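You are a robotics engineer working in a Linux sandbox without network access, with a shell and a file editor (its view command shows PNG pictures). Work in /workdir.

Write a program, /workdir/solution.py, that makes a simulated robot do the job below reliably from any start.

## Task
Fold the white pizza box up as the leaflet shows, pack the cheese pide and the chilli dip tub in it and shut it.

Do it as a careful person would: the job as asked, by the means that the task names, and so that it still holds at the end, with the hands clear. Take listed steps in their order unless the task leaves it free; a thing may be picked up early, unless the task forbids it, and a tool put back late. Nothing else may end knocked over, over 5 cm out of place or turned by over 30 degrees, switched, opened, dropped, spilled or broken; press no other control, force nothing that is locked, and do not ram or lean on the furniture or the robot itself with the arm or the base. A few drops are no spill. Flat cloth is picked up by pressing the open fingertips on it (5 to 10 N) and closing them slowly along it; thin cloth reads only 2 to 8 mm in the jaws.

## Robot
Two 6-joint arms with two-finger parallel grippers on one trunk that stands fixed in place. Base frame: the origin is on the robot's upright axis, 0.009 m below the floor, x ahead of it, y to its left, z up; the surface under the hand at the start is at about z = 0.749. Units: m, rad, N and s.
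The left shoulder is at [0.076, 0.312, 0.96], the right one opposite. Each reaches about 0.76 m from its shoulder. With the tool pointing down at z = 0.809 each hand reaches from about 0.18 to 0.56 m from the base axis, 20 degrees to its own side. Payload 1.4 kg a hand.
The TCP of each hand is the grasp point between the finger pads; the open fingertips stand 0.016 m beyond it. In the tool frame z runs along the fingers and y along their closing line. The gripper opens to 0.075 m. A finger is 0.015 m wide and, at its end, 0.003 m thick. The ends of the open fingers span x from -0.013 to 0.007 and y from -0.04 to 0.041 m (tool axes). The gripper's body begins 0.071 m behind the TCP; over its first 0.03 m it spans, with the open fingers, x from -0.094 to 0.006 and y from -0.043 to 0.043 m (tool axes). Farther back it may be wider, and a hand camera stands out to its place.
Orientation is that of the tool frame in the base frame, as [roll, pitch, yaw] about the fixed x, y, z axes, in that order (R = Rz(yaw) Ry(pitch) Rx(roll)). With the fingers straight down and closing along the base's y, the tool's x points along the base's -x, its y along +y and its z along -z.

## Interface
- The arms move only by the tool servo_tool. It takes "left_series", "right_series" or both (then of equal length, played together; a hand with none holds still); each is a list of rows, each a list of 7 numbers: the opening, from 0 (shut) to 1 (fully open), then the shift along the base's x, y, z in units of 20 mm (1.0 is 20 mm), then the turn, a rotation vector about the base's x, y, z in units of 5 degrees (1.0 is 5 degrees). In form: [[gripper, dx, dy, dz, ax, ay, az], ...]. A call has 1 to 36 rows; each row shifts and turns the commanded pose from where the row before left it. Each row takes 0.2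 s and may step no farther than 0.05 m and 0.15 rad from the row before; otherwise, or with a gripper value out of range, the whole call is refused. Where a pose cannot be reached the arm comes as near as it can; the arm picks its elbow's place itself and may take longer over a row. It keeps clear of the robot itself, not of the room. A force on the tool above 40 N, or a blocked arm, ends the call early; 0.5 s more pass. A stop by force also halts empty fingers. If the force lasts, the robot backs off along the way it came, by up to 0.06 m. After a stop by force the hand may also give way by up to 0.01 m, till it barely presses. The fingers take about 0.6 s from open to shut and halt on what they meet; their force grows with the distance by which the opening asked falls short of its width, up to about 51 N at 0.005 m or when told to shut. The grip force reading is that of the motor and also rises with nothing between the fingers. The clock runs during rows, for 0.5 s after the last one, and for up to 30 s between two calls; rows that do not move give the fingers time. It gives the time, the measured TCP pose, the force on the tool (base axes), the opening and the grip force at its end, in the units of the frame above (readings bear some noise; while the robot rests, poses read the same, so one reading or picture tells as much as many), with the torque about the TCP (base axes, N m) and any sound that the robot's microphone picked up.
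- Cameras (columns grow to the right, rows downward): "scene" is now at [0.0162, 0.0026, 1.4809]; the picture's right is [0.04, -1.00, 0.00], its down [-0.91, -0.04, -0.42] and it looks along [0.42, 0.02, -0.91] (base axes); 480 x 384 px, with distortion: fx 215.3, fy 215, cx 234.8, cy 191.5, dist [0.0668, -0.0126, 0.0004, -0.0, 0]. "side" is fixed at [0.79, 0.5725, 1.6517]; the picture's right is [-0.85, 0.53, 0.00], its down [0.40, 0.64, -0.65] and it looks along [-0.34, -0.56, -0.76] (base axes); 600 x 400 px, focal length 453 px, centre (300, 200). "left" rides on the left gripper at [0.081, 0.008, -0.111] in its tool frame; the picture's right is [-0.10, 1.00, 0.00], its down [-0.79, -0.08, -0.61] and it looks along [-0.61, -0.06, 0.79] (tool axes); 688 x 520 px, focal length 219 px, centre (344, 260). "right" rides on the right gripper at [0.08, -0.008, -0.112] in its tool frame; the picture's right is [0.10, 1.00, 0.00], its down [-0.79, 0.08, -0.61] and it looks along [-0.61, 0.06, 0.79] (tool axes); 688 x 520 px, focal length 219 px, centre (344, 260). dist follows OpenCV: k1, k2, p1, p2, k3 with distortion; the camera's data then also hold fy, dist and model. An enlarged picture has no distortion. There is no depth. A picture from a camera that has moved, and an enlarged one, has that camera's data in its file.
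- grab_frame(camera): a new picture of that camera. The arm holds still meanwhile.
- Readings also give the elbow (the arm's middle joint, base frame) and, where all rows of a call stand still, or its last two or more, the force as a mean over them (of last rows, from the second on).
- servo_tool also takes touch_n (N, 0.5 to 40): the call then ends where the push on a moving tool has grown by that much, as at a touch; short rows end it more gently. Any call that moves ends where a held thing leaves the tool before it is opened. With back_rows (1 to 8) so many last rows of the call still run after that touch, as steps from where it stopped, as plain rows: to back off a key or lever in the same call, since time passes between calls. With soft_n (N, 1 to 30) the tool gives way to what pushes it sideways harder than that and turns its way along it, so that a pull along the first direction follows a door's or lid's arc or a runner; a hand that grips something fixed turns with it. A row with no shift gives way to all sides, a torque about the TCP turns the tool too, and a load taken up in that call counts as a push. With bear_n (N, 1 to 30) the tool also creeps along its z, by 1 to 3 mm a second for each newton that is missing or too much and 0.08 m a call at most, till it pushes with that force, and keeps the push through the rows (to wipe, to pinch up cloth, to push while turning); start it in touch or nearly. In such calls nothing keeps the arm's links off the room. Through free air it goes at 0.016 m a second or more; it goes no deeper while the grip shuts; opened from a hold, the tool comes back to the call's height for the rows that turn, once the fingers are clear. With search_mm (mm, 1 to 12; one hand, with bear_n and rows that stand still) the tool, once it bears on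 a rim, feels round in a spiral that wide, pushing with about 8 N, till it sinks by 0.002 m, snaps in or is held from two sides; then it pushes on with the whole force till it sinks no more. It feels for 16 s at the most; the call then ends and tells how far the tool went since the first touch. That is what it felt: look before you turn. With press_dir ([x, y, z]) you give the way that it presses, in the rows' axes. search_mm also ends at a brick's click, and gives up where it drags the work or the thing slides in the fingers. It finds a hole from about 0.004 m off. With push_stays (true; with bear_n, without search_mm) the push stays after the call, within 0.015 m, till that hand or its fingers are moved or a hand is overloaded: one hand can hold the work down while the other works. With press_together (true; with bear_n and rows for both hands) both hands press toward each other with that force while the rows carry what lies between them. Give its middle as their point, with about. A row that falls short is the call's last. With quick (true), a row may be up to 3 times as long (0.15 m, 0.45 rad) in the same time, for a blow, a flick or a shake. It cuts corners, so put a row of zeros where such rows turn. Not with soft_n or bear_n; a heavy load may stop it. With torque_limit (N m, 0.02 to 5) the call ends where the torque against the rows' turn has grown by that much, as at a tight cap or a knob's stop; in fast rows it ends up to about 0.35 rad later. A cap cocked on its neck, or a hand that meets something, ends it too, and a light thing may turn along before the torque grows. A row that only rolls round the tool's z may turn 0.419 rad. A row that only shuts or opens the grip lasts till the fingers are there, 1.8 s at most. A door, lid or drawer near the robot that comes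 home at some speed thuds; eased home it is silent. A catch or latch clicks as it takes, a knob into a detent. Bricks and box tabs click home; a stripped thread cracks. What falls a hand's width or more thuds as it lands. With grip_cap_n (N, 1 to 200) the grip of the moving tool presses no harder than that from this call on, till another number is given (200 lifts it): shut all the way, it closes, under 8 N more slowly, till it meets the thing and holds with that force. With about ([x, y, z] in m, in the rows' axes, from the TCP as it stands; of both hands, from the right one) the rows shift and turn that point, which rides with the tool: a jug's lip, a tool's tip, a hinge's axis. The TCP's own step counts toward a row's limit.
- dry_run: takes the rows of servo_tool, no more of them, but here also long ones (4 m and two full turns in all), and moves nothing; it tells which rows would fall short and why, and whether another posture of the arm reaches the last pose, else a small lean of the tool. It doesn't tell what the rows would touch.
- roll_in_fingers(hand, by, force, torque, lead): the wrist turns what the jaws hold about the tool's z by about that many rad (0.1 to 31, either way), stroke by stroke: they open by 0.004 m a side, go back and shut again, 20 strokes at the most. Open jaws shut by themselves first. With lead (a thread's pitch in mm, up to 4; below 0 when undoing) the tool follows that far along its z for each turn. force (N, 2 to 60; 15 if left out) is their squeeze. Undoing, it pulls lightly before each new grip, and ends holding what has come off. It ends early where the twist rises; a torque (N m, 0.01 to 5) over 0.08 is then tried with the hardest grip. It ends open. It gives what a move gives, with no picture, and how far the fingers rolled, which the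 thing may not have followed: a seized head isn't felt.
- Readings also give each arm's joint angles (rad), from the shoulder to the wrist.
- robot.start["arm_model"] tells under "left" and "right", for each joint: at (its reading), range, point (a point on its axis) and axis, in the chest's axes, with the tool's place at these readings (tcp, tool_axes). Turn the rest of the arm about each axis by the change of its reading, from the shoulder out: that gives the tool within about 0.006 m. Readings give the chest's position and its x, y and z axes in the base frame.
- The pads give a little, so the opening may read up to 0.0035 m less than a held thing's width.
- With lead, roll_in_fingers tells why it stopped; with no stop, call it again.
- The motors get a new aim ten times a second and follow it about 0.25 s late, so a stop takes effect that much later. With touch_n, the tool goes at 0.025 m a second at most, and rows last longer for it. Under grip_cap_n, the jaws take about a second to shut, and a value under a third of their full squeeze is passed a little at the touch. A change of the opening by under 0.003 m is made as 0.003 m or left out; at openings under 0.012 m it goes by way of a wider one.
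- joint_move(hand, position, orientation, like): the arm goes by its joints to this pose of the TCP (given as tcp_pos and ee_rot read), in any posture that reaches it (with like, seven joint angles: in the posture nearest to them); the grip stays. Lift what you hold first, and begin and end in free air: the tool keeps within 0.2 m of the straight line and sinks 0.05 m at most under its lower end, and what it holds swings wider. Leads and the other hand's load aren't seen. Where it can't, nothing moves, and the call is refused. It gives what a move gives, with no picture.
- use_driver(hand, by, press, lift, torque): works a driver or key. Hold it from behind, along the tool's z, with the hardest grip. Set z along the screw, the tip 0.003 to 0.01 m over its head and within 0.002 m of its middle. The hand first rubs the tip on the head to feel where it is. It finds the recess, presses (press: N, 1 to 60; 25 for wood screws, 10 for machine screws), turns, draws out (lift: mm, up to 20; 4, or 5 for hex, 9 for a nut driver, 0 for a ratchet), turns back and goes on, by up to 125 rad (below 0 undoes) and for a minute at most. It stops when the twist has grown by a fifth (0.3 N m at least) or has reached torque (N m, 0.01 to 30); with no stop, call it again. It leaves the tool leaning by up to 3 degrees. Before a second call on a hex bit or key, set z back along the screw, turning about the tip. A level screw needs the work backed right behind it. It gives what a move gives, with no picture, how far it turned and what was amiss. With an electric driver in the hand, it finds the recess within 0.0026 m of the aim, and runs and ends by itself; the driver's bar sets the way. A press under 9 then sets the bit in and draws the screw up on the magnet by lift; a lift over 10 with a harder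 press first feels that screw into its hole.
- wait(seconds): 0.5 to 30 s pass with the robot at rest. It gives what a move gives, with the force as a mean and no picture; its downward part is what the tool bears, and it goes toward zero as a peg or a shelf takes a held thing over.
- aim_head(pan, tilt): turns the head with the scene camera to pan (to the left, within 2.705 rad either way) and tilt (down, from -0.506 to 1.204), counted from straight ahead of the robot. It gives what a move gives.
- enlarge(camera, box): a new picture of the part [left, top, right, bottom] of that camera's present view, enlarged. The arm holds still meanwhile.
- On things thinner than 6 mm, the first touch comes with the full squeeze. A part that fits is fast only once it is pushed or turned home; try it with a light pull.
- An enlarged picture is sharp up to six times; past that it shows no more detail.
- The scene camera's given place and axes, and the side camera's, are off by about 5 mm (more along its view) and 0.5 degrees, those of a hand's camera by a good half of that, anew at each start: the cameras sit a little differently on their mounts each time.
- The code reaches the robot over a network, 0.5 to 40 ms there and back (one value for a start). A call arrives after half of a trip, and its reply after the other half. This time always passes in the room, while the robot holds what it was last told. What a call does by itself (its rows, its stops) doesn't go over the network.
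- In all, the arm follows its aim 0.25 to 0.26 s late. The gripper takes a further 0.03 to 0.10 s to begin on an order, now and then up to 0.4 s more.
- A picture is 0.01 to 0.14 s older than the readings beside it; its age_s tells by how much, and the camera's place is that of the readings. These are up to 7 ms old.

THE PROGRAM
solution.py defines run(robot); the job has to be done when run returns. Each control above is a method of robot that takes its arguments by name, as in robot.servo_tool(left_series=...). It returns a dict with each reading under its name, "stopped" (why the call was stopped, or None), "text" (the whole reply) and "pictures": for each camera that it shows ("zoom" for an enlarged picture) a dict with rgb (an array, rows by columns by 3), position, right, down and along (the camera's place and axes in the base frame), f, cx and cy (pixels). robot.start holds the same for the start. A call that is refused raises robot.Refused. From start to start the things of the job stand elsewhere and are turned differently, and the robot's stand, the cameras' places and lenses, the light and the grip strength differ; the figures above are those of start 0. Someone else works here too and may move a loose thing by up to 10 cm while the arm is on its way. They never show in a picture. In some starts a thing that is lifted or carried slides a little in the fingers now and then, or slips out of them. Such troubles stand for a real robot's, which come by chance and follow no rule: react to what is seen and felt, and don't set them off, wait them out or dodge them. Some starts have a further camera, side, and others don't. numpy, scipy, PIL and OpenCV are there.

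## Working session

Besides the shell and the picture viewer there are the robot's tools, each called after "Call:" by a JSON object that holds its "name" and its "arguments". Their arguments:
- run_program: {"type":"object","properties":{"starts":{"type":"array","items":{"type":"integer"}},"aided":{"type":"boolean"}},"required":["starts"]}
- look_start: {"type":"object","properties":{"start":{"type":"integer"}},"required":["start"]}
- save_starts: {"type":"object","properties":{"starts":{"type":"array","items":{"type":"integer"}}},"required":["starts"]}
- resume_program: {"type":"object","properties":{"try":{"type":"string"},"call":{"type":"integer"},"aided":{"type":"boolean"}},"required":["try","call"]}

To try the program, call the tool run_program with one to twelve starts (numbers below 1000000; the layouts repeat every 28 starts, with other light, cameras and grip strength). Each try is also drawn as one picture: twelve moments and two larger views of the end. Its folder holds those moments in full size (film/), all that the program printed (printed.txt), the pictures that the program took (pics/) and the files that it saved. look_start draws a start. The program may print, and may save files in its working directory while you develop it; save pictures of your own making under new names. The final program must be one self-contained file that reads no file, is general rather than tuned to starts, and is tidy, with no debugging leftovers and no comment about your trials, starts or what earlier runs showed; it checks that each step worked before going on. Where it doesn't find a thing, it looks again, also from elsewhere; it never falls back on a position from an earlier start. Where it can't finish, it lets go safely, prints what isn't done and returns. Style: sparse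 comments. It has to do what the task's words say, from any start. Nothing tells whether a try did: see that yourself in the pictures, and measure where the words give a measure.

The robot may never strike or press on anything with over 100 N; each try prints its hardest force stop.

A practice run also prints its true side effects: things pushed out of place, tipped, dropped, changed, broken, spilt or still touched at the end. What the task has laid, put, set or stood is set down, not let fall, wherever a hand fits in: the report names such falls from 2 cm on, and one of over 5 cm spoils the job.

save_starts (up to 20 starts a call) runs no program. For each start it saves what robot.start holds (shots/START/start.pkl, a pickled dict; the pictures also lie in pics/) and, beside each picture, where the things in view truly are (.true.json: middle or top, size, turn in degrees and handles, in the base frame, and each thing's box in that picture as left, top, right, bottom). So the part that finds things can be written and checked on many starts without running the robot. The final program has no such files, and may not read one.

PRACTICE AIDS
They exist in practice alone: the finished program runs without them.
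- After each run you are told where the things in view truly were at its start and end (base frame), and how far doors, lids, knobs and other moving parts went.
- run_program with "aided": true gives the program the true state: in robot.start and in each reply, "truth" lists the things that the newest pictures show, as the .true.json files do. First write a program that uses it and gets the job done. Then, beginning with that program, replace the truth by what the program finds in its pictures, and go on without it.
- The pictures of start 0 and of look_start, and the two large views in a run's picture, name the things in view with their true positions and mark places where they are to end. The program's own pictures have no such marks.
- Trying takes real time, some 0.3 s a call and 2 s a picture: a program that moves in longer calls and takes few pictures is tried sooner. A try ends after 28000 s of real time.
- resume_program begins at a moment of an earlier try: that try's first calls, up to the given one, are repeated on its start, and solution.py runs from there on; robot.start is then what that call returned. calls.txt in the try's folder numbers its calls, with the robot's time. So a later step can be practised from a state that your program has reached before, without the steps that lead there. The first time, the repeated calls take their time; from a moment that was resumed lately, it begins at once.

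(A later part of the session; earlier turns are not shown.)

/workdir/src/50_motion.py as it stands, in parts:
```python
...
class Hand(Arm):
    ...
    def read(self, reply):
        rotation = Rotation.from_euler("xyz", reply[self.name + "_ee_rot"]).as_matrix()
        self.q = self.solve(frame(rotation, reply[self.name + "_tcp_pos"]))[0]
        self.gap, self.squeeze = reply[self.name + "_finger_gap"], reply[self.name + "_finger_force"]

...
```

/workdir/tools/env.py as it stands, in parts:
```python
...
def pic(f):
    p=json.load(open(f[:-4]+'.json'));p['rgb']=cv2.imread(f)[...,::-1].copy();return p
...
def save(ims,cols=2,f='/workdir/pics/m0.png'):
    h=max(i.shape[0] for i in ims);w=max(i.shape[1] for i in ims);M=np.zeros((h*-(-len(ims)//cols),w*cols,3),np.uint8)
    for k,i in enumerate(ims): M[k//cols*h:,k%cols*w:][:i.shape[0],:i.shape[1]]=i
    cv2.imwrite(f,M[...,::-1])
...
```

Call:
{"name": "run_program", "arguments": {"starts": [331,332,333,334,335,336,337,338,339,340,341,356]}}

```text
start 331: the program ran to its end; ended at 982 s after 442 calls; force stops 0; side effects: none; picture: runs/095_start331/film.png
truly, at the start (base frame, m): white pizza box middle [0.399, 0.067, 0.744], turned -77.0 degrees; cheese pide middle [0.49, 0.376, 0.76], turned -150.0 degrees; white pizza box inside top [0.401, 0.068, 0.746], turned -77.0 degrees; chilli dip tub middle [0.292, -0.165, 0.759], turned 27.0 degrees; white pizza box right front ear middle [0.339, -0.095, 0.744], turned to -0.0 degrees (shut 90.0, open 0.0); white pizza box inner wall middle [0.258, 0.034, 0.744], turned to -0.0 degrees (shut 90.0, open 0.0); white pizza box wall top middle [0.283, 0.039, 0.744], turned to -0.0 degrees (shut 90.0, open 0.0); white pizza box front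 wall middle [0.308, 0.045, 0.744], turned to -0.0 degrees (shut 90.0, open 0.0); white pizza box right side middle [0.433, -0.073, 0.744], turned to 0.0 degrees (shut 90.0, open 0.0); pide board middle [0.49, 0.376, 0.746], turned 122.0 degrees; white pizza box right back ear middle [0.524, -0.051, 0.744], turned to 0.0 degrees (shut 90.0, open 0.0); white pizza box left front ear middle [0.272, 0.185, 0.744], turned to -0.0 degrees (shut 90.0, open 0.0); white pizza box back wall middle [0.491, 0.089, 0.744], turned to -0.0 degrees (shut 90.0, open 0.0); white pizza box left side middle [0.366, 0.208, 0.744], turned to 0.0 degrees (shut 90.0, open 0.0); white pizza box right lid wing middle [0.612, -0.019, 0.744], turned to 0.0 degrees (shut 90.0, open 0.0); white pizza box left back ear middle [0.457, 0.229, 0.744], turned to 0.0 degrees (shut 90.0, open 0.0)
truly, at the end (base frame, m): white pizza box middle [0.382, 0.003, 0.744], turned -91.0 degrees; cheese pide middle [0.376, 0.013, 0.757], turned 83.0 degrees; white pizza box inside top [0.383, 0.003, 0.746], turned -91.0 degrees; chilli dip tub middle [0.412, -0.067, 0.762], turned -92.0 degrees; pide board middle [0.49, 0.377, 0.746], turned 122.0 degrees
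truly, parts that move: white pizza box right front ear turns from 90 (shut) to 0 (open) degrees: -0 at the start, -22.9 to 152.8 on the way, 89.6 at the end; white pizza box inner wall turns from 90 (shut) to 0 (open) degrees: -0 at the start, -0 to 110 on the way, 88.8 at the end; white pizza box wall top turns from 90 (shut) to 0 (open) degrees: -0 at the start, -0 to 96.6 on the way, 90.3 at the end; white pizza box front wall turns from 90 (shut) to 0 (open) degrees: -0 at the start, -0 to 91.3 on the way, 89.3 at the end; white pizza box right side turns from 90 (shut) to 0 (open) degrees: 0 at the start, 0 to 144.2 on the way, 89.7 at the end; white pizza box right back ear turns from 90 (shut) to 0 (open) degrees: 0 at the start, -22.8 to 151.3 on the way, 89.4 at the end; white pizza box left front ear turns from 90 (shut) to 0 (open) degrees: -0 at the start, -30.5 to 152.9 on the way, 89.6 at the end; white pizza box back wall turns from 90 (shut) to 0 (open) degrees: -0 at the start, -0.9 to 90.6 on the way, 88.1 at the end
The box is folded, packed and shut.

start 332: the program ran to its end; ended at 1040 s after 458 calls; force stops 0; side effects: none; picture: runs/095_start332/film.png
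truly, at the start (base frame, m): white pizza box middle [0.441, 0.001, 0.734], turned -113.0 degrees; cheese pide middle [0.455, 0.398, 0.749], turned 172.0 degrees; white pizza box inside top [0.442, 0.001, 0.735], turned -113.0 degrees; chilli dip tub middle [0.36, -0.221, 0.748], turned -122.0 degrees; white pizza box right side middle [0.384, -0.131, 0.734], turned to 0.0 degrees (shut 90.0, open 0.0); white pizza box left front ear middle [0.408, 0.172, 0.734], turned to -0.0 degrees (shut 90.0, open 0.0); white pizza box right front ear middle [0.295, -0.093, 0.734], turned to -0.0 degrees (shut 90.0, open 0.0); white pizza box right back ear middle [0.471, -0.168, 0.734], turned to 0.0 degrees (shut 90.0, open 0.0); white pizza box inner wall middle [0.307, 0.058, 0.734], turned to -0.0 degrees (shut 90.0, open 0.0); white pizza box wall top middle [0.33, 0.048, 0.734], turned to -0.0 degrees (shut 90.0, open 0.0); white pizza box front wall middle [0.354, 0.038, 0.734], turned to -0.0 degrees (shut 90.0, open 0.0); white pizza box left side middle [0.497, 0.134, 0.734], turned to 0.0 degrees (shut 90.0, open 0.0); white pizza box back wall middle [0.528, -0.036, 0.734], turned to -0.0 degrees (shut 90.0, open 0.0); white pizza box right lid wing middle [0.56, -0.195, 0.734], turned to 0.0 degrees (shut 90.0, open 0.0); pide board middle [0.455, 0.398, 0.735], turned 84.0 degrees; white pizza box lid middle [0.609, -0.07, 0.734], turned to -0.0 degrees (shut 90.0, open 0.0)
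truly, at the end (base frame, m): white pizza box middle [0.385, -0.004, 0.734], turned -92.0 degrees; cheese pide middle [0.379, 0.012, 0.746], turned 79.0 degrees; white pizza box inside top [0.386, -0.004, 0.735], turned -92.0 degrees; chilli dip tub middle [0.411, -0.074, 0.751], turned -134.0 degrees; pide board middle [0.455, 0.398, 0.735], turned 84.0 degrees
truly, parts that move: white pizza box right side turns from 90 (shut) to 0 (open) degrees: 0 at the start, 0 to 146.7 on the way, 90.8 at the end; white pizza box left front ear turns from 90 (shut) to 0 (open) degrees: -0 at the start, -56 to 157.8 on the way, 89.6 at the end; white pizza box right front ear turns from 90 (shut) to 0 (open) degrees: -0 at the start, -28.2 to 153.5 on the way, 89.6 at the end; white pizza box right back ear turns from 90 (shut) to 0 (open) degrees: 0 at the start, -28.2 to 154.8 on the way, 89.4 at the end; white pizza box inner wall turns from 90 (shut) to 0 (open) degrees: -0 at the start, -0 to 109.6 on the way, 90.1 at the end; white pizza box wall top turns from 90 (shut) to 0 (open) degrees: -0 at the start, -0 to 97.8 on the way, 89 at the end; white pizza box front wall turns from 90 (shut) to 0 (open) degrees: -0 at the start, -0 to 91.1 on the way, 89.3 at the end; white pizza box left side turns from 90 (shut) to 0 (open) degrees: 0 at the start, 0 to 154.1 on the way, 90.4 at the end
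The box is folded, packed and shut.

start 333: the program ran to its end; ended at 1103 s after 467 calls; force stops 0; side effects: none; picture: runs/095_start333/film.png
truly, at the start (base frame, m): white pizza box middle [0.47, -0.112, 0.746], turned -96.0 degrees; cheese pide middle [0.39, 0.215, 0.762], turned -36.0 degrees; white pizza box inside top [0.471, -0.112, 0.748], turned -96.0 degrees; chilli dip tub middle [0.371, -0.325, 0.761], turned -95.0 degrees; white pizza box left front ear middle [0.388, 0.041, 0.746], turned to -0.0 degrees (shut 90.0, open 0.0); white pizza box right front ear middle [0.359, -0.246, 0.746], turned to -0.0 degrees (shut 90.0, open 0.0); white pizza box inner wall middle [0.325, -0.097, 0.746], turned to 0.0 degrees (shut 90.0, open 0.0); white pizza box wall top middle [0.35, -0.1, 0.746], turned to -0.0 degrees (shut 90.0, open 0.0); white pizza box front wall middle [0.376, -0.103, 0.746], turned to -0.0 degrees (shut 90.0, open 0.0); white pizza box right side middle [0.455, -0.256, 0.746], turned to 0.0 degrees (shut 90.0, open 0.0); white pizza box left side middle [0.484, 0.031, 0.746], turned to 0.0 degrees (shut 90.0, open 0.0); pide board middle [0.39, 0.215, 0.748], turned -124.0 degrees; white pizza box right back ear middle [0.548, -0.265, 0.746], turned to 0.0 degrees (shut 90.0, open 0.0); white pizza box back wall middle [0.563, -0.122, 0.746], turned to -0.0 degrees (shut 90.0, open 0.0); white pizza box left back ear middle [0.578, 0.021, 0.746], turned to 0.0 degrees (shut 90.0, open 0.0); white pizza box right lid wing middle [0.641, -0.265, 0.746], turned to 0.0 degrees (shut 90.0, open 0.0)
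truly, at the end (base frame, m): white pizza box middle [0.387, -0.046, 0.746], turned -91.0 degrees; cheese pide middle [0.381, -0.042, 0.759], turned -98.0 degrees; white pizza box inside top [0.388, -0.046, 0.748], turned -91.0 degrees; chilli dip tub middle [0.418, -0.117, 0.764], turned -67.0 degrees; pide board middle [0.39, 0.215, 0.748], turned -124.0 degrees; white pizza box right side middle [0.384, -0.168, 0.769], turned to 89.8 degrees (shut 90.0, open 0.0); white pizza box right lid wing middle [0.388, -0.163, 0.773], turned to 89.0 degrees (shut 90.0, open 0.0); white pizza box right front ear middle [0.316, -0.137, 0.769], turned to 89.6 degrees (shut 90.0, open 0.0)
truly, parts that move: white pizza box left front ear turns from 90 (shut) to 0 (open) degrees: -0 at the start, -27.9 to 153.3 on the way, 89.6 at the end; white pizza box right front ear turns from 90 (shut) to 0 (open) degrees: -0 at the start, -26.8 to 152.2 on the way, 89.6 at the end; white pizza box inner wall turns from 90 (shut) to 0 (open) degrees: 0 at the start, 0 to 109.7 on the way, 94.8 at the end; white pizza box wall top turns from 90 (shut) to 0 (open) degrees: -0 at the start, -0 to 96.1 on the way, 84.2 at the end; white pizza box front wall turns from 90 (shut) to 0 (open) degrees: -0 at the start, -0 to 91.4 on the way, 89.4 at the end; white pizza box right side turns from 90 (shut) to 0 (open) degrees: 0 at the start, 0 to 145.6 on the way, 89.8 at the end; white pizza box left side turns from 90 (shut) to 0 (open) degrees: 0 at the start, 0 to 146.4 on the way, 89.6 at the end; white pizza box right back ear turns from 90 (shut) to 0 (open) degrees: 0 at the start, -26.8 to 153.3 on the way, 89.4 at the end
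The box is folded, packed and shut.

start 334: the program ran to its end; ended at 948 s after 428 calls; force stops 0; side effects: none; picture: runs/095_start334/film.png
truly, at the start (base frame, m): white pizza box middle [0.44, 0.039, 0.732], turned -67.0 degrees; cheese pide middle [0.572, 0.343, 0.747], turned -163.0 degrees; white pizza box inside top [0.441, 0.04, 0.733], turned -67.0 degrees; chilli dip tub middle [0.458, -0.224, 0.746], turned 105.0 degrees; white pizza box left front ear middle [0.294, 0.134, 0.732], turned to -0.0 degrees (shut 90.0, open 0.0); white pizza box left side middle [0.383, 0.172, 0.732], turned to 0.0 degrees (shut 90.0, open 0.0); white pizza box front wall middle [0.353, 0.002, 0.732], turned to -0.0 degrees (shut 90.0, open 0.0); white pizza box wall top middle [0.329, -0.008, 0.732], turned to -0.0 degrees (shut 90.0, open 0.0); white pizza box inner wall middle [0.306, -0.018, 0.732], turned to -0.0 degrees (shut 90.0, open 0.0); white pizza box left back ear middle [0.469, 0.209, 0.732], turned to 0.0 degrees (shut 90.0, open 0.0); white pizza box back wall middle [0.526, 0.077, 0.732], turned to -0.0 degrees (shut 90.0, open 0.0); white pizza box left lid wing middle [0.558, 0.236, 0.732], turned to 0.0 degrees (shut 90.0, open 0.0); white pizza box right front ear middle [0.407, -0.131, 0.732], turned to -0.0 degrees (shut 90.0, open 0.0); white pizza box right side middle [0.496, -0.093, 0.732], turned to 0.0 degrees (shut 90.0, open 0.0); white pizza box lid middle [0.608, 0.112, 0.732], turned to -0.0 degrees (shut 90.0, open 0.0); pide board middle [0.572, 0.343, 0.733], turned 109.0 degrees
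truly, at the end (base frame, m): white pizza box middle [0.381, 0.006, 0.732], turned -91.0 degrees; cheese pide middle [0.379, 0.011, 0.744], turned 84.0 degrees; white pizza box inside top [0.383, 0.006, 0.733], turned -91.0 degrees; chilli dip tub middle [0.415, -0.065, 0.749], turned 102.0 degrees
truly, parts that move: white pizza box left front ear turns from 90 (shut) to 0 (open) degrees: -0 at the start, -28 to 153.2 on the way, 89.6 at the end; white pizza box left side turns from 90 (shut) to 0 (open) degrees: 0 at the start, 0 to 146.6 on the way, 90.6 at the end; white pizza box front wall turns from 90 (shut) to 0 (open) degrees: -0 at the start, -0 to 91.3 on the way, 89.4 at the end; white pizza box wall top turns from 90 (shut) to 0 (open) degrees: -0 at the start, -0 to 94.9 on the way, 84.4 at the end; white pizza box inner wall turns from 90 (shut) to 0 (open) degrees: -0 at the start, -0 to 110 on the way, 94.6 at the end; white pizza box left back ear turns from 90 (shut) to 0 (open) degrees: 0 at the start, -28 to 147.5 on the way, 86.6 at the end; white pizza box back wall turns from 90 (shut) to 0 (open) degrees: -0 at the start, -0.9 to 90.5 on the way, 88 at the end; white pizza box left lid wing turns from 90 (shut) to 0 (open) degrees: 0 at the start, 0 to 149 on the way, 88.6 at the end
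The box is folded, packed and shut.

start 335: the program ran to its end; ended at 899 s after 398 calls; force stops 0; side effects: none; picture: runs/095_start335/film.png
truly, at the start (base frame, m): white pizza box middle [0.429, 0.151, 0.737], turned -81.0 degrees; cheese pide middle [0.439, 0.485, 0.753], turned 140.0 degrees; white pizza box inside top [0.431, 0.152, 0.739], turned -81.0 degrees; chilli dip tub middle [0.401, -0.09, 0.752], turned -53.0 degrees; pide board middle [0.439, 0.485, 0.739], turned 52.0 degrees; white pizza box left front ear middle [0.31, 0.277, 0.737], turned to -0.0 degrees (shut 90.0, open 0.0); white pizza box left side middle [0.405, 0.293, 0.737], turned to 0.0 degrees (shut 90.0, open 0.0); white pizza box right front ear middle [0.357, -0.007, 0.737], turned to -0.0 degrees (shut 90.0, open 0.0)
truly, at the end (base frame, m): white pizza box middle [0.386, -0.002, 0.737], turned -89.0 degrees; cheese pide middle [0.439, 0.485, 0.753], turned 140.0 degrees; white pizza box inside top [0.388, -0.002, 0.739], turned -89.0 degrees; chilli dip tub middle [0.466, -0.286, 0.752], turned -83.0 degrees; pide board middle [0.439, 0.485, 0.739], turned 52.0 degrees
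truly, parts that move: white pizza box left front ear turns from 90 (shut) to 0 (open) degrees: -0 at the start, -31 to 152.8 on the way, 89.6 at the end; white pizza box left side turns from 90 (shut) to 0 (open) degrees: 0 at the start, 0 to 147.2 on the way, 89.1 at the end; white pizza box right front ear turns from 90 (shut) to 0 (open) degrees: -0 at the start, -25.5 to 152.5 on the way, 89.6 at the end; white pizza box left back ear turns from 90 (shut) to 0 (open) degrees: 0 at the start, -30.9 to 153.8 on the way, 90 at the end; white pizza box front wall turns from 90 (shut) to 0 (open) degrees: -0 at the start, -0 to 91.3 on the way, 89.4 at the end; white pizza box wall top turns from 90 (shut) to 0 (open) degrees: -0 at the start, -0 to 97 on the way, 85.2 at the end; white pizza box inner wall turns from 90 (shut) to 0 (open) degrees: 0 at the start, 0 to 110.5 on the way, 93.8 at the end; white pizza box back wall turns from 90 (shut) to 0 (open) degrees: -0 at the start, -0.8 to 88.8 on the way, 33.7 at the end
Trouble (fold the flap): the left hand is held up
Trouble (fold the flap): no way for the hand within reach
Trouble (fold the flap): no way for the hand within reach
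Trouble (fold the flap): no way for the hand within reach
Not done, from this step on: fold the flap (it did not work in 4 tries).

start 336: the program ran to its end; ended at 992 s after 444 calls; force stops 0; side effects: none; picture: runs/095_start336/film.png
truly, at the start (base frame, m): white pizza box middle [0.357, 0.023, 0.732], turned -119.0 degrees; cheese pide middle [0.429, 0.323, 0.748], turned -116.0 degrees; white pizza box inside top [0.359, 0.022, 0.734], turned -119.0 degrees; chilli dip tub middle [0.379, -0.265, 0.747], turned -159.0 degrees; white pizza box right side middle [0.287, -0.103, 0.732], turned to 0.0 degrees (shut 90.0, open 0.0); white pizza box right front ear middle [0.202, -0.055, 0.732], turned to -0.0 degrees (shut 90.0, open 0.0); white pizza box right back ear middle [0.368, -0.149, 0.732], turned to 0.0 degrees (shut 90.0, open 0.0); white pizza box front wall middle [0.275, 0.069, 0.732], turned to -0.0 degrees (shut 90.0, open 0.0); white pizza box wall top middle [0.253, 0.082, 0.732], turned to -0.0 degrees (shut 90.0, open 0.0); white pizza box inner wall middle [0.231, 0.094, 0.732], turned to -0.0 degrees (shut 90.0, open 0.0); pide board middle [0.429, 0.323, 0.734], turned 156.0 degrees; white pizza box back wall middle [0.44, -0.023, 0.732], turned to -0.0 degrees (shut 90.0, open 0.0); white pizza box right lid wing middle [0.454, -0.185, 0.732], turned to 0.0 degrees (shut 90.0, open 0.0); white pizza box lid middle [0.517, -0.067, 0.732], turned to -0.0 degrees (shut 90.0, open 0.0); white pizza box left front ear middle [0.344, 0.196, 0.732], turned to -0.0 degrees (shut 90.0, open 0.0); white pizza box left side middle [0.428, 0.148, 0.732], turned to 0.0 degrees (shut 90.0, open 0.0)
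truly, at the end (base frame, m): white pizza box middle [0.373, 0.006, 0.732], turned -91.0 degrees; cheese pide middle [0.37, 0.015, 0.745], turned 83.0 degrees; white pizza box inside top [0.374, 0.006, 0.734], turned -91.0 degrees; chilli dip tub middle [0.405, -0.065, 0.75], turned -161.0 degrees; pide board middle [0.429, 0.323, 0.734], turned 156.0 degrees
truly, parts that move: white pizza box right side turns from 90 (shut) to 0 (open) degrees: 0 at the start, 0 to 146.6 on the way, 89.9 at the end; white pizza box right front ear turns from 90 (shut) to 0 (open) degrees: -0 at the start, -27.9 to 153.2 on the way, 89.6 at the end; white pizza box right back ear turns from 90 (shut) to 0 (open) degrees: 0 at the start, -27.9 to 154.2 on the way, 89.4 at the end; white pizza box front wall turns from 90 (shut) to 0 (open) degrees: -0 at the start, -0 to 91.2 on the way, 89.3 at the end; white pizza box wall top turns from 90 (shut) to 0 (open) degrees: -0 at the start, -0 to 97.5 on the way, 87.4 at the end; white pizza box inner wall turns from 90 (shut) to 0 (open) degrees: -0 at the start, -0 to 110 on the way, 91.7 at the end; white pizza box back wall turns from 90 (shut) to 0 (open) degrees: -0 at the start, -0.9 to 89.3 on the way, 87.4 at the end; white pizza box right lid wing turns from 90 (shut) to 0 (open) degrees: 0 at the start, 0 to 148.8 on the way, 88.4 at the end
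The box is folded, packed and shut.

start 337: the program ran to its end; ended at 1065 s after 463 calls; force stops 0; side effects: none; picture: runs/095_start337/film.png
truly, at the start (base frame, m): white pizza box middle [0.426, 0.102, 0.749], turned -81.0 degrees; cheese pide middle [0.324, 0.422, 0.764], turned -149.0 degrees; white pizza box inside top [0.428, 0.102, 0.75], turned -81.0 degrees; chilli dip tub middle [0.295, -0.131, 0.763], turned -69.0 degrees; white pizza box right front ear middle [0.354, -0.056, 0.749], turned to -0.0 degrees (shut 90.0, open 0.0); white pizza box inner wall middle [0.283, 0.078, 0.749], turned to 0.0 degrees (shut 90.0, open 0.0); white pizza box left front ear middle [0.307, 0.228, 0.749], turned to -0.0 degrees (shut 90.0, open 0.0); white pizza box wall top middle [0.308, 0.082, 0.749], turned to -0.0 degrees (shut 90.0, open 0.0); white pizza box front wall middle [0.333, 0.086, 0.749], turned to -0.0 degrees (shut 90.0, open 0.0); white pizza box left side middle [0.403, 0.244, 0.749], turned to 0.0 degrees (shut 90.0, open 0.0); white pizza box right side middle [0.45, -0.04, 0.749], turned to 0.0 degrees (shut 90.0, open 0.0); white pizza box left back ear middle [0.495, 0.259, 0.749], turned to 0.0 degrees (shut 90.0, open 0.0); pide board middle [0.324, 0.422, 0.75], turned 123.0 degrees; white pizza box back wall middle [0.519, 0.117, 0.749], turned to -0.0 degrees (shut 90.0, open 0.0); white pizza box right back ear middle [0.542, -0.025, 0.749], turned to 0.0 degrees (shut 90.0, open 0.0); white pizza box left lid wing middle [0.588, 0.264, 0.749], turned to 0.0 degrees (shut 90.0, open 0.0)
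truly, at the end (base frame, m): white pizza box middle [0.371, -0.006, 0.749], turned -93.0 degrees; cheese pide middle [0.367, 0.002, 0.761], turned 80.0 degrees; white pizza box inside top [0.373, -0.006, 0.75], turned -93.0 degrees; chilli dip tub middle [0.4, -0.076, 0.766], turned -161.0 degrees; pide board middle [0.324, 0.422, 0.75], turned 123.0 degrees
truly, parts that move: white pizza box right front ear turns from 90 (shut) to 0 (open) degrees: -0 at the start, -60 to 152.6 on the way, 89.6 at the end; white pizza box inner wall turns from 90 (shut) to 0 (open) degrees: 0 at the start, 0 to 110.1 on the way, 93 at the end; white pizza box left front ear turns from 90 (shut) to 0 (open) degrees: -0 at the start, -28 to 152.8 on the way, 89.6 at the end; white pizza box wall top turns from 90 (shut) to 0 (open) degrees: -0 at the start, -0 to 97.3 on the way, 86.1 at the end; white pizza box front wall turns from 90 (shut) to 0 (open) degrees: -0 at the start, -0 to 91.2 on the way, 89.4 at the end; white pizza box left side turns from 90 (shut) to 0 (open) degrees: 0 at the start, 0 to 146.6 on the way, 89.6 at the end; white pizza box right side turns from 90 (shut) to 0 (open) degrees: 0 at the start, 0 to 155.3 on the way, 90.7 at the end; white pizza box left back ear turns from 90 (shut) to 0 (open) degrees: 0 at the start, -28 to 153.6 on the way, 90.5 at the end
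The box is folded, packed and shut.

start 338: the program ran to its end; ended at 998 s after 442 calls; force stops 0; side effects: none; picture: runs/095_start338/film.png
truly, at the start (base frame, m): white pizza box middle [0.384, 0.061, 0.745], turned -103.0 degrees; cheese pide middle [0.397, 0.396, 0.76], turned -73.0 degrees; white pizza box inside top [0.385, 0.061, 0.746], turned -103.0 degrees; chilli dip tub middle [0.461, -0.186, 0.759], turned -146.0 degrees; pide board middle [0.397, 0.396, 0.746], turned -161.0 degrees; white pizza box left front ear middle [0.321, 0.223, 0.745], turned to -0.0 degrees (shut 90.0, open 0.0); white pizza box right side middle [0.352, -0.08, 0.745], turned to 0.0 degrees (shut 90.0, open 0.0); white pizza box right back ear middle [0.444, -0.1, 0.745], turned to 0.0 degrees (shut 90.0, open 0.0); white pizza box right front ear middle [0.258, -0.058, 0.745], turned to -0.0 degrees (shut 90.0, open 0.0); white pizza box left side middle [0.415, 0.202, 0.745], turned to 0.0 degrees (shut 90.0, open 0.0); white pizza box right lid wing middle [0.536, -0.111, 0.745], turned to 0.0 degrees (shut 90.0, open 0.0)
truly, at the end (base frame, m): white pizza box middle [0.372, -0.005, 0.745], turned -93.0 degrees; cheese pide middle [0.37, 0.002, 0.757], turned -100.0 degrees; white pizza box inside top [0.374, -0.005, 0.746], turned -93.0 degrees; chilli dip tub middle [0.404, -0.075, 0.762], turned -179.0 degrees; pide board middle [0.397, 0.396, 0.746], turned -161.0 degrees
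truly, parts that move: white pizza box left front ear turns from 90 (shut) to 0 (open) degrees: -0 at the start, -31.2 to 152.7 on the way, 89.6 at the end; white pizza box right side turns from 90 (shut) to 0 (open) degrees: 0 at the start, 0 to 146.4 on the way, 89.6 at the end; white pizza box right back ear turns from 90 (shut) to 0 (open) degrees: 0 at the start, -27.9 to 153.2 on the way, 89.4 at the end; white pizza box right front ear turns from 90 (shut) to 0 (open) degrees: -0 at the start, -27.9 to 153.2 on the way, 89.6 at the end; white pizza box left side turns from 90 (shut) to 0 (open) degrees: 0 at the start, 0 to 147.3 on the way, 90.2 at the end; white pizza box right lid wing turns from 90 (shut) to 0 (open) degrees: 0 at the start, 0 to 147.8 on the way, 87.8 at the end; white pizza box left back ear turns from 90 (shut) to 0 (open) degrees: 0 at the start, -31.2 to 150.6 on the way, 89.3 at the end; white pizza box front wall turns from 90 (shut) to 0 (open) degrees: -0 at the start, -0 to 90.8 on the way, 89.4 at the end
The box is folded, packed and shut.

start 339: the program ran to its end; ended at 1045 s after 471 calls; force stops 0; side effects: none; picture: runs/095_start339/film.png
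truly, at the start (base frame, m): white pizza box middle [0.435, 0.117, 0.745], turned 86.0 degrees; cheese pide middle [0.277, 0.417, 0.76], turned 29.0 degrees; white pizza box inside top [0.434, 0.117, 0.746], turned 86.0 degrees; chilli dip tub middle [0.423, -0.166, 0.759], turned 81.0 degrees; white pizza box left lid wing middle [0.241, -0.006, 0.745], turned to 0.0 degrees (shut 90.0, open 0.0); white pizza box left back ear middle [0.333, -0.021, 0.745], turned to 0.0 degrees (shut 90.0, open 0.0); white pizza box right back ear middle [0.351, 0.266, 0.745], turned to 0.0 degrees (shut 90.0, open 0.0); white pizza box right lid wing middle [0.258, 0.262, 0.745], turned to 0.0 degrees (shut 90.0, open 0.0); white pizza box left side middle [0.426, -0.027, 0.745], turned to 0.0 degrees (shut 90.0, open 0.0); white pizza box lid middle [0.252, 0.128, 0.745], turned to 0.0 degrees (shut 90.0, open 0.0); white pizza box back wall middle [0.341, 0.122, 0.745], turned to -0.0 degrees (shut 90.0, open 0.0); white pizza box right side middle [0.444, 0.261, 0.745], turned to 0.0 degrees (shut 90.0, open 0.0); white pizza box lid flap middle [0.168, 0.133, 0.745], turned to 0.0 degrees (shut 90.0, open 0.0); pide board middle [0.277, 0.417, 0.746], turned -59.0 degrees; white pizza box left front ear middle [0.523, -0.033, 0.745], turned to -0.0 degrees (shut 90.0, open 0.0); white pizza box right front ear middle [0.541, 0.255, 0.745], turned to -0.0 degrees (shut 90.0, open 0.0)
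truly, at the end (base frame, m): white pizza box middle [0.38, 0.006, 0.745], turned -91.0 degrees; cheese pide middle [0.377, 0.016, 0.757], turned -97.0 degrees; white pizza box inside top [0.382, 0.006, 0.746], turned -91.0 degrees; chilli dip tub middle [0.412, -0.065, 0.762], turned 51.0 degrees; pide board middle [0.278, 0.417, 0.746], turned -59.0 degrees
truly, parts that move: white pizza box left lid wing turns from 90 (shut) to 0 (open) degrees: 0 at the start, 0 to 149.5 on the way, 88.7 at the end; white pizza box left back ear turns from 90 (shut) to 0 (open) degrees: 0 at the start, -28.6 to 147.6 on the way, 86.6 at the end; white pizza box right back ear turns from 90 (shut) to 0 (open) degrees: 0 at the start, -34.4 to 149.8 on the way, 89.4 at the end; white pizza box right lid wing turns from 90 (shut) to 0 (open) degrees: 0 at the start, 0 to 147.5 on the way, 87.9 at the end; white pizza box left side turns from 90 (shut) to 0 (open) degrees: 0 at the start, -0.1 to 146.8 on the way, 89.6 at the end; white pizza box lid turns from 90 (shut) to 0 (open) degrees: 0 at the start, -0.2 to 94.8 on the way, 94.8 at the end; white pizza box back wall turns from 90 (shut) to 0 (open) degrees: -0 at the start, -0.8 to 89.8 on the way, 88.1 at the end; white pizza box right side turns from 90 (shut) to 0 (open) degrees: 0 at the start, 0 to 148.1 on the way, 89.7 at the end
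The box is folded, packed and shut.

start 340: the program ran to its end; ended at 985 s after 434 calls; force stops 0; side effects: none; picture: runs/095_start340/film.png
truly, at the start (base frame, m): white pizza box middle [0.296, 0.021, 0.734], turned -102.0 degrees; cheese pide middle [0.548, 0.318, 0.749], turned -40.0 degrees; white pizza box inside top [0.297, 0.02, 0.735], turned -102.0 degrees; chilli dip tub middle [0.374, -0.263, 0.748], turned 135.0 degrees; white pizza box right back ear middle [0.356, -0.14, 0.734], turned to 0.0 degrees (shut 90.0, open 0.0); white pizza box right side middle [0.265, -0.12, 0.734], turned to 0.0 degrees (shut 90.0, open 0.0); white pizza box right lid wing middle [0.449, -0.15, 0.734], turned to 0.0 degrees (shut 90.0, open 0.0); white pizza box right front ear middle [0.17, -0.099, 0.734], turned to -0.0 degrees (shut 90.0, open 0.0); white pizza box back wall middle [0.388, 0.0, 0.734], turned to -0.0 degrees (shut 90.0, open 0.0); white pizza box lid middle [0.475, -0.019, 0.734], turned to -0.0 degrees (shut 90.0, open 0.0); white pizza box front wall middle [0.204, 0.041, 0.734], turned to -0.0 degrees (shut 90.0, open 0.0); white pizza box wall top middle [0.178, 0.047, 0.734], turned to -0.0 degrees (shut 90.0, open 0.0); white pizza box inner wall middle [0.154, 0.052, 0.734], turned to -0.0 degrees (shut 90.0, open 0.0); white pizza box lid flap middle [0.557, -0.037, 0.734], turned to 0.0 degrees (shut 90.0, open 0.0); white pizza box left back ear middle [0.418, 0.141, 0.734], turned to 0.0 degrees (shut 90.0, open 0.0); white pizza box left side middle [0.327, 0.161, 0.734], turned to 0.0 degrees (shut 90.0, open 0.0)
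truly, at the end (base frame, m): white pizza box middle [0.382, -0.003, 0.734], turned -93.0 degrees; cheese pide middle [0.38, 0.005, 0.746], turned -98.0 degrees; white pizza box inside top [0.384, -0.003, 0.735], turned -93.0 degrees; chilli dip tub middle [0.412, -0.073, 0.751], turned 132.0 degrees
truly, parts that move: white pizza box right back ear turns from 90 (shut) to 0 (open) degrees: 0 at the start, -27.9 to 147.6 on the way, 89.4 at the end; white pizza box right side turns from 90 (shut) to 0 (open) degrees: 0 at the start, 0 to 146.5 on the way, 90.4 at the end; white pizza box right lid wing turns from 90 (shut) to 0 (open) degrees: 0 at the start, 0 to 147.7 on the way, 88 at the end; white pizza box right front ear turns from 90 (shut) to 0 (open) degrees: -0 at the start, -27.9 to 157.6 on the way, 89.6 at the end; white pizza box back wall turns from 90 (shut) to 0 (open) degrees: -0 at the start, -0.8 to 90.2 on the way, 88.2 at the end; white pizza box lid turns from 90 (shut) to 0 (open) degrees: -0 at the start, -0.9 to 94.8 on the way, 94.8 at the end; white pizza box front wall turns from 90 (shut) to 0 (open) degrees: -0 at the start, -0 to 91.6 on the way, 89.3 at the end; white pizza box wall top turns from 90 (shut) to 0 (open) degrees: -0 at the start, -0 to 98.3 on the way, 89.4 at the end
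The box is folded, packed and shut.

start 341: the program ran to its end; ended at 982 s after 434 calls; force stops 0; side effects: none; picture: runs/095_start341/film.png
truly, at the start (base frame, m): white pizza box middle [0.412, 0.014, 0.745], turned -125.0 degrees; cheese pide middle [0.46, 0.404, 0.761], turned -3.0 degrees; white pizza box inside top [0.414, 0.013, 0.747], turned -125.0 degrees; chilli dip tub middle [0.312, -0.245, 0.76], turned -56.0 degrees; white pizza box right front ear middle [0.25, -0.048, 0.745], turned to -0.0 degrees (shut 90.0, open 0.0); white pizza box right side middle [0.329, -0.104, 0.745], turned to 0.0 degrees (shut 90.0, open 0.0); white pizza box front wall middle [0.335, 0.069, 0.745], turned to -0.0 degrees (shut 90.0, open 0.0); white pizza box wall top middle [0.314, 0.084, 0.745], turned to -0.0 degrees (shut 90.0, open 0.0); white pizza box inner wall middle [0.294, 0.098, 0.745], turned to -0.0 degrees (shut 90.0, open 0.0); white pizza box right back ear middle [0.406, -0.157, 0.745], turned to 0.0 degrees (shut 90.0, open 0.0); white pizza box back wall middle [0.489, -0.04, 0.745], turned to -0.0 degrees (shut 90.0, open 0.0); pide board middle [0.46, 0.404, 0.747], turned -91.0 degrees; white pizza box right lid wing middle [0.487, -0.202, 0.745], turned to 0.0 degrees (shut 90.0, open 0.0); white pizza box left front ear middle [0.416, 0.188, 0.745], turned to -0.0 degrees (shut 90.0, open 0.0); white pizza box lid middle [0.562, -0.091, 0.745], turned to -0.0 degrees (shut 90.0, open 0.0); white pizza box left side middle [0.495, 0.132, 0.745], turned to 0.0 degrees (shut 90.0, open 0.0)
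truly, at the end (base frame, m): white pizza box middle [0.384, -0.004, 0.745], turned -93.0 degrees; cheese pide middle [0.375, 0.004, 0.758], turned -102.0 degrees; white pizza box inside top [0.386, -0.005, 0.747], turned -93.0 degrees; chilli dip tub middle [0.406, -0.075, 0.763], turned -39.0 degrees; pide board middle [0.46, 0.404, 0.747], turned -91.0 degrees
truly, parts that move: white pizza box right front ear turns from 90 (shut) to 0 (open) degrees: -0 at the start, -69.6 to 158.3 on the way, 89.6 at the end; white pizza box right side turns from 90 (shut) to 0 (open) degrees: 0 at the start, 0 to 158 on the way, 90.1 at the end; white pizza box front wall turns from 90 (shut) to 0 (open) degrees: -0 at the start, -0 to 91.4 on the way, 89.3 at the end; white pizza box wall top turns from 90 (shut) to 0 (open) degrees: -0 at the start, -0 to 96.8 on the way, 89.8 at the end; white pizza box inner wall turns from 90 (shut) to 0 (open) degrees: -0 at the start, -0 to 109.2 on the way, 89.2 at the end; white pizza box right back ear turns from 90 (shut) to 0 (open) degrees: 0 at the start, -69.5 to 147.4 on the way, 89.4 at the end; white pizza box back wall turns from 90 (shut) to 0 (open) degrees: -0 at the start, -0.9 to 90.5 on the way, 88.5 at the end; white pizza box right lid wing turns from 90 (shut) to 0 (open) degrees: 0 at the start, 0 to 149.1 on the way, 88.8 at the end
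The box is folded, packed and shut.

start 356: the program ran to its end; ended at 1075 s after 468 calls; force stops 0; side effects: none; picture: runs/095_start356/film.png
truly, at the start (base frame, m): white pizza box middle [0.525, 0.017, 0.739], turned 71.0 degrees; cheese pide middle [0.669, 0.385, 0.754], turned 71.0 degrees; white pizza box inside top [0.523, 0.017, 0.74], turned 71.0 degrees; chilli dip tub middle [0.523, -0.296, 0.753], turned 176.0 degrees; white pizza box right lid wing middle [0.394, 0.205, 0.739], turned to 0.0 degrees (shut 90.0, open 0.0)
truly, at the end (base frame, m): white pizza box middle [0.36, -0.009, 0.739], turned -92.0 degrees; cheese pide middle [0.356, -0.004, 0.751], turned -97.0 degrees; white pizza box inside top [0.362, -0.009, 0.74], turned -92.0 degrees; chilli dip tub middle [0.389, -0.082, 0.756], turned 173.0 degrees
truly, parts that move: white pizza box right lid wing turns from 90 (shut) to 0 (open) degrees: 0 at the start, 0 to 148.5 on the way, 88.5 at the end; white pizza box lid turns from 90 (shut) to 0 (open) degrees: 0 at the start, -0.3 to 95 on the way, 95 at the end; white pizza box back wall turns from 90 (shut) to 0 (open) degrees: -0 at the start, -0.8 to 90.5 on the way, 87.8 at the end; white pizza box right back ear turns from 90 (shut) to 0 (open) degrees: 0 at the start, -29.3 to 152.5 on the way, 89.4 at the end; white pizza box lid flap turns from 90 (shut) to 0 (open) degrees: 0 at the start, -14.3 to 125.7 on the way, 84.6 at the end; white pizza box right side turns from 90 (shut) to 0 (open) degrees: 0 at the start, 0 to 146.9 on the way, 90.4 at the end; white pizza box left lid wing turns from 90 (shut) to 0 (open) degrees: 0 at the start, 0 to 148.9 on the way, 88.4 at the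 end; white pizza box left back ear turns from 90 (shut) to 0 (open) degrees: 0 at the start, -30.2 to 153.8 on the way, 90 at the end
The box is folded, packed and shut.
```

```bash
cd /workdir && tail -42 runs/095_start335/calls.txt | awk '{printf "%s:%s:%s ", $1,$2,substr($4,1,4)}'; echo; ls runs/095_start335/pics | grep png | tail -10 | tr '\n' ' '; cat > /tmp/a.py <<'E'
exec(open('tools/env.py').read())
F=sorted(glob.glob('runs/095_start335/pics/*.png'))[-6:-2]
save([cv2.resize(pic(f)['rgb'],(560,430)) for f in F],2)
E
python3 /tmp/a.py
```

```text
357:796.6:serv 358:797.4:serv 359:803.0:serv 360:803.7:serv 361:804.6:serv 362:810.4:serv 363:823.0:wait 364:827.1:serv 365:828.6:serv 366:831.0:serv 367:835.4:serv 368:835.4:enla 369:841.6:serv 370:845.7:serv 371:846.8:wait 372:846.8:grab 373:848.6:serv 374:850.7:serv 375:853.3:serv 376:854.4:serv 377:855.1:serv 378:858.0:serv 379:859.4:serv 380:861.5:serv 381:869.1:serv 382:873.5:serv 383:873.5:enla 384:876.6:serv 385:877.6:serv 386:878.5:serv 387:878.6:enla 388:883.6:serv 389:884.7:serv 390:885.7:serv 391:885.7:enla 392:890.7:serv 393:891.6:serv 394:892.6:serv 395:892.6:enla 396:897.0:serv 397:897.9:serv 398:898.9:serv 
380_zoom.png 383_left.png 396_zoom.png 400_right.png 417_zoom.png 421_right.png 433_zoom.png 437_zoom.png 441_zoom.png 445_zoom.png 
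```

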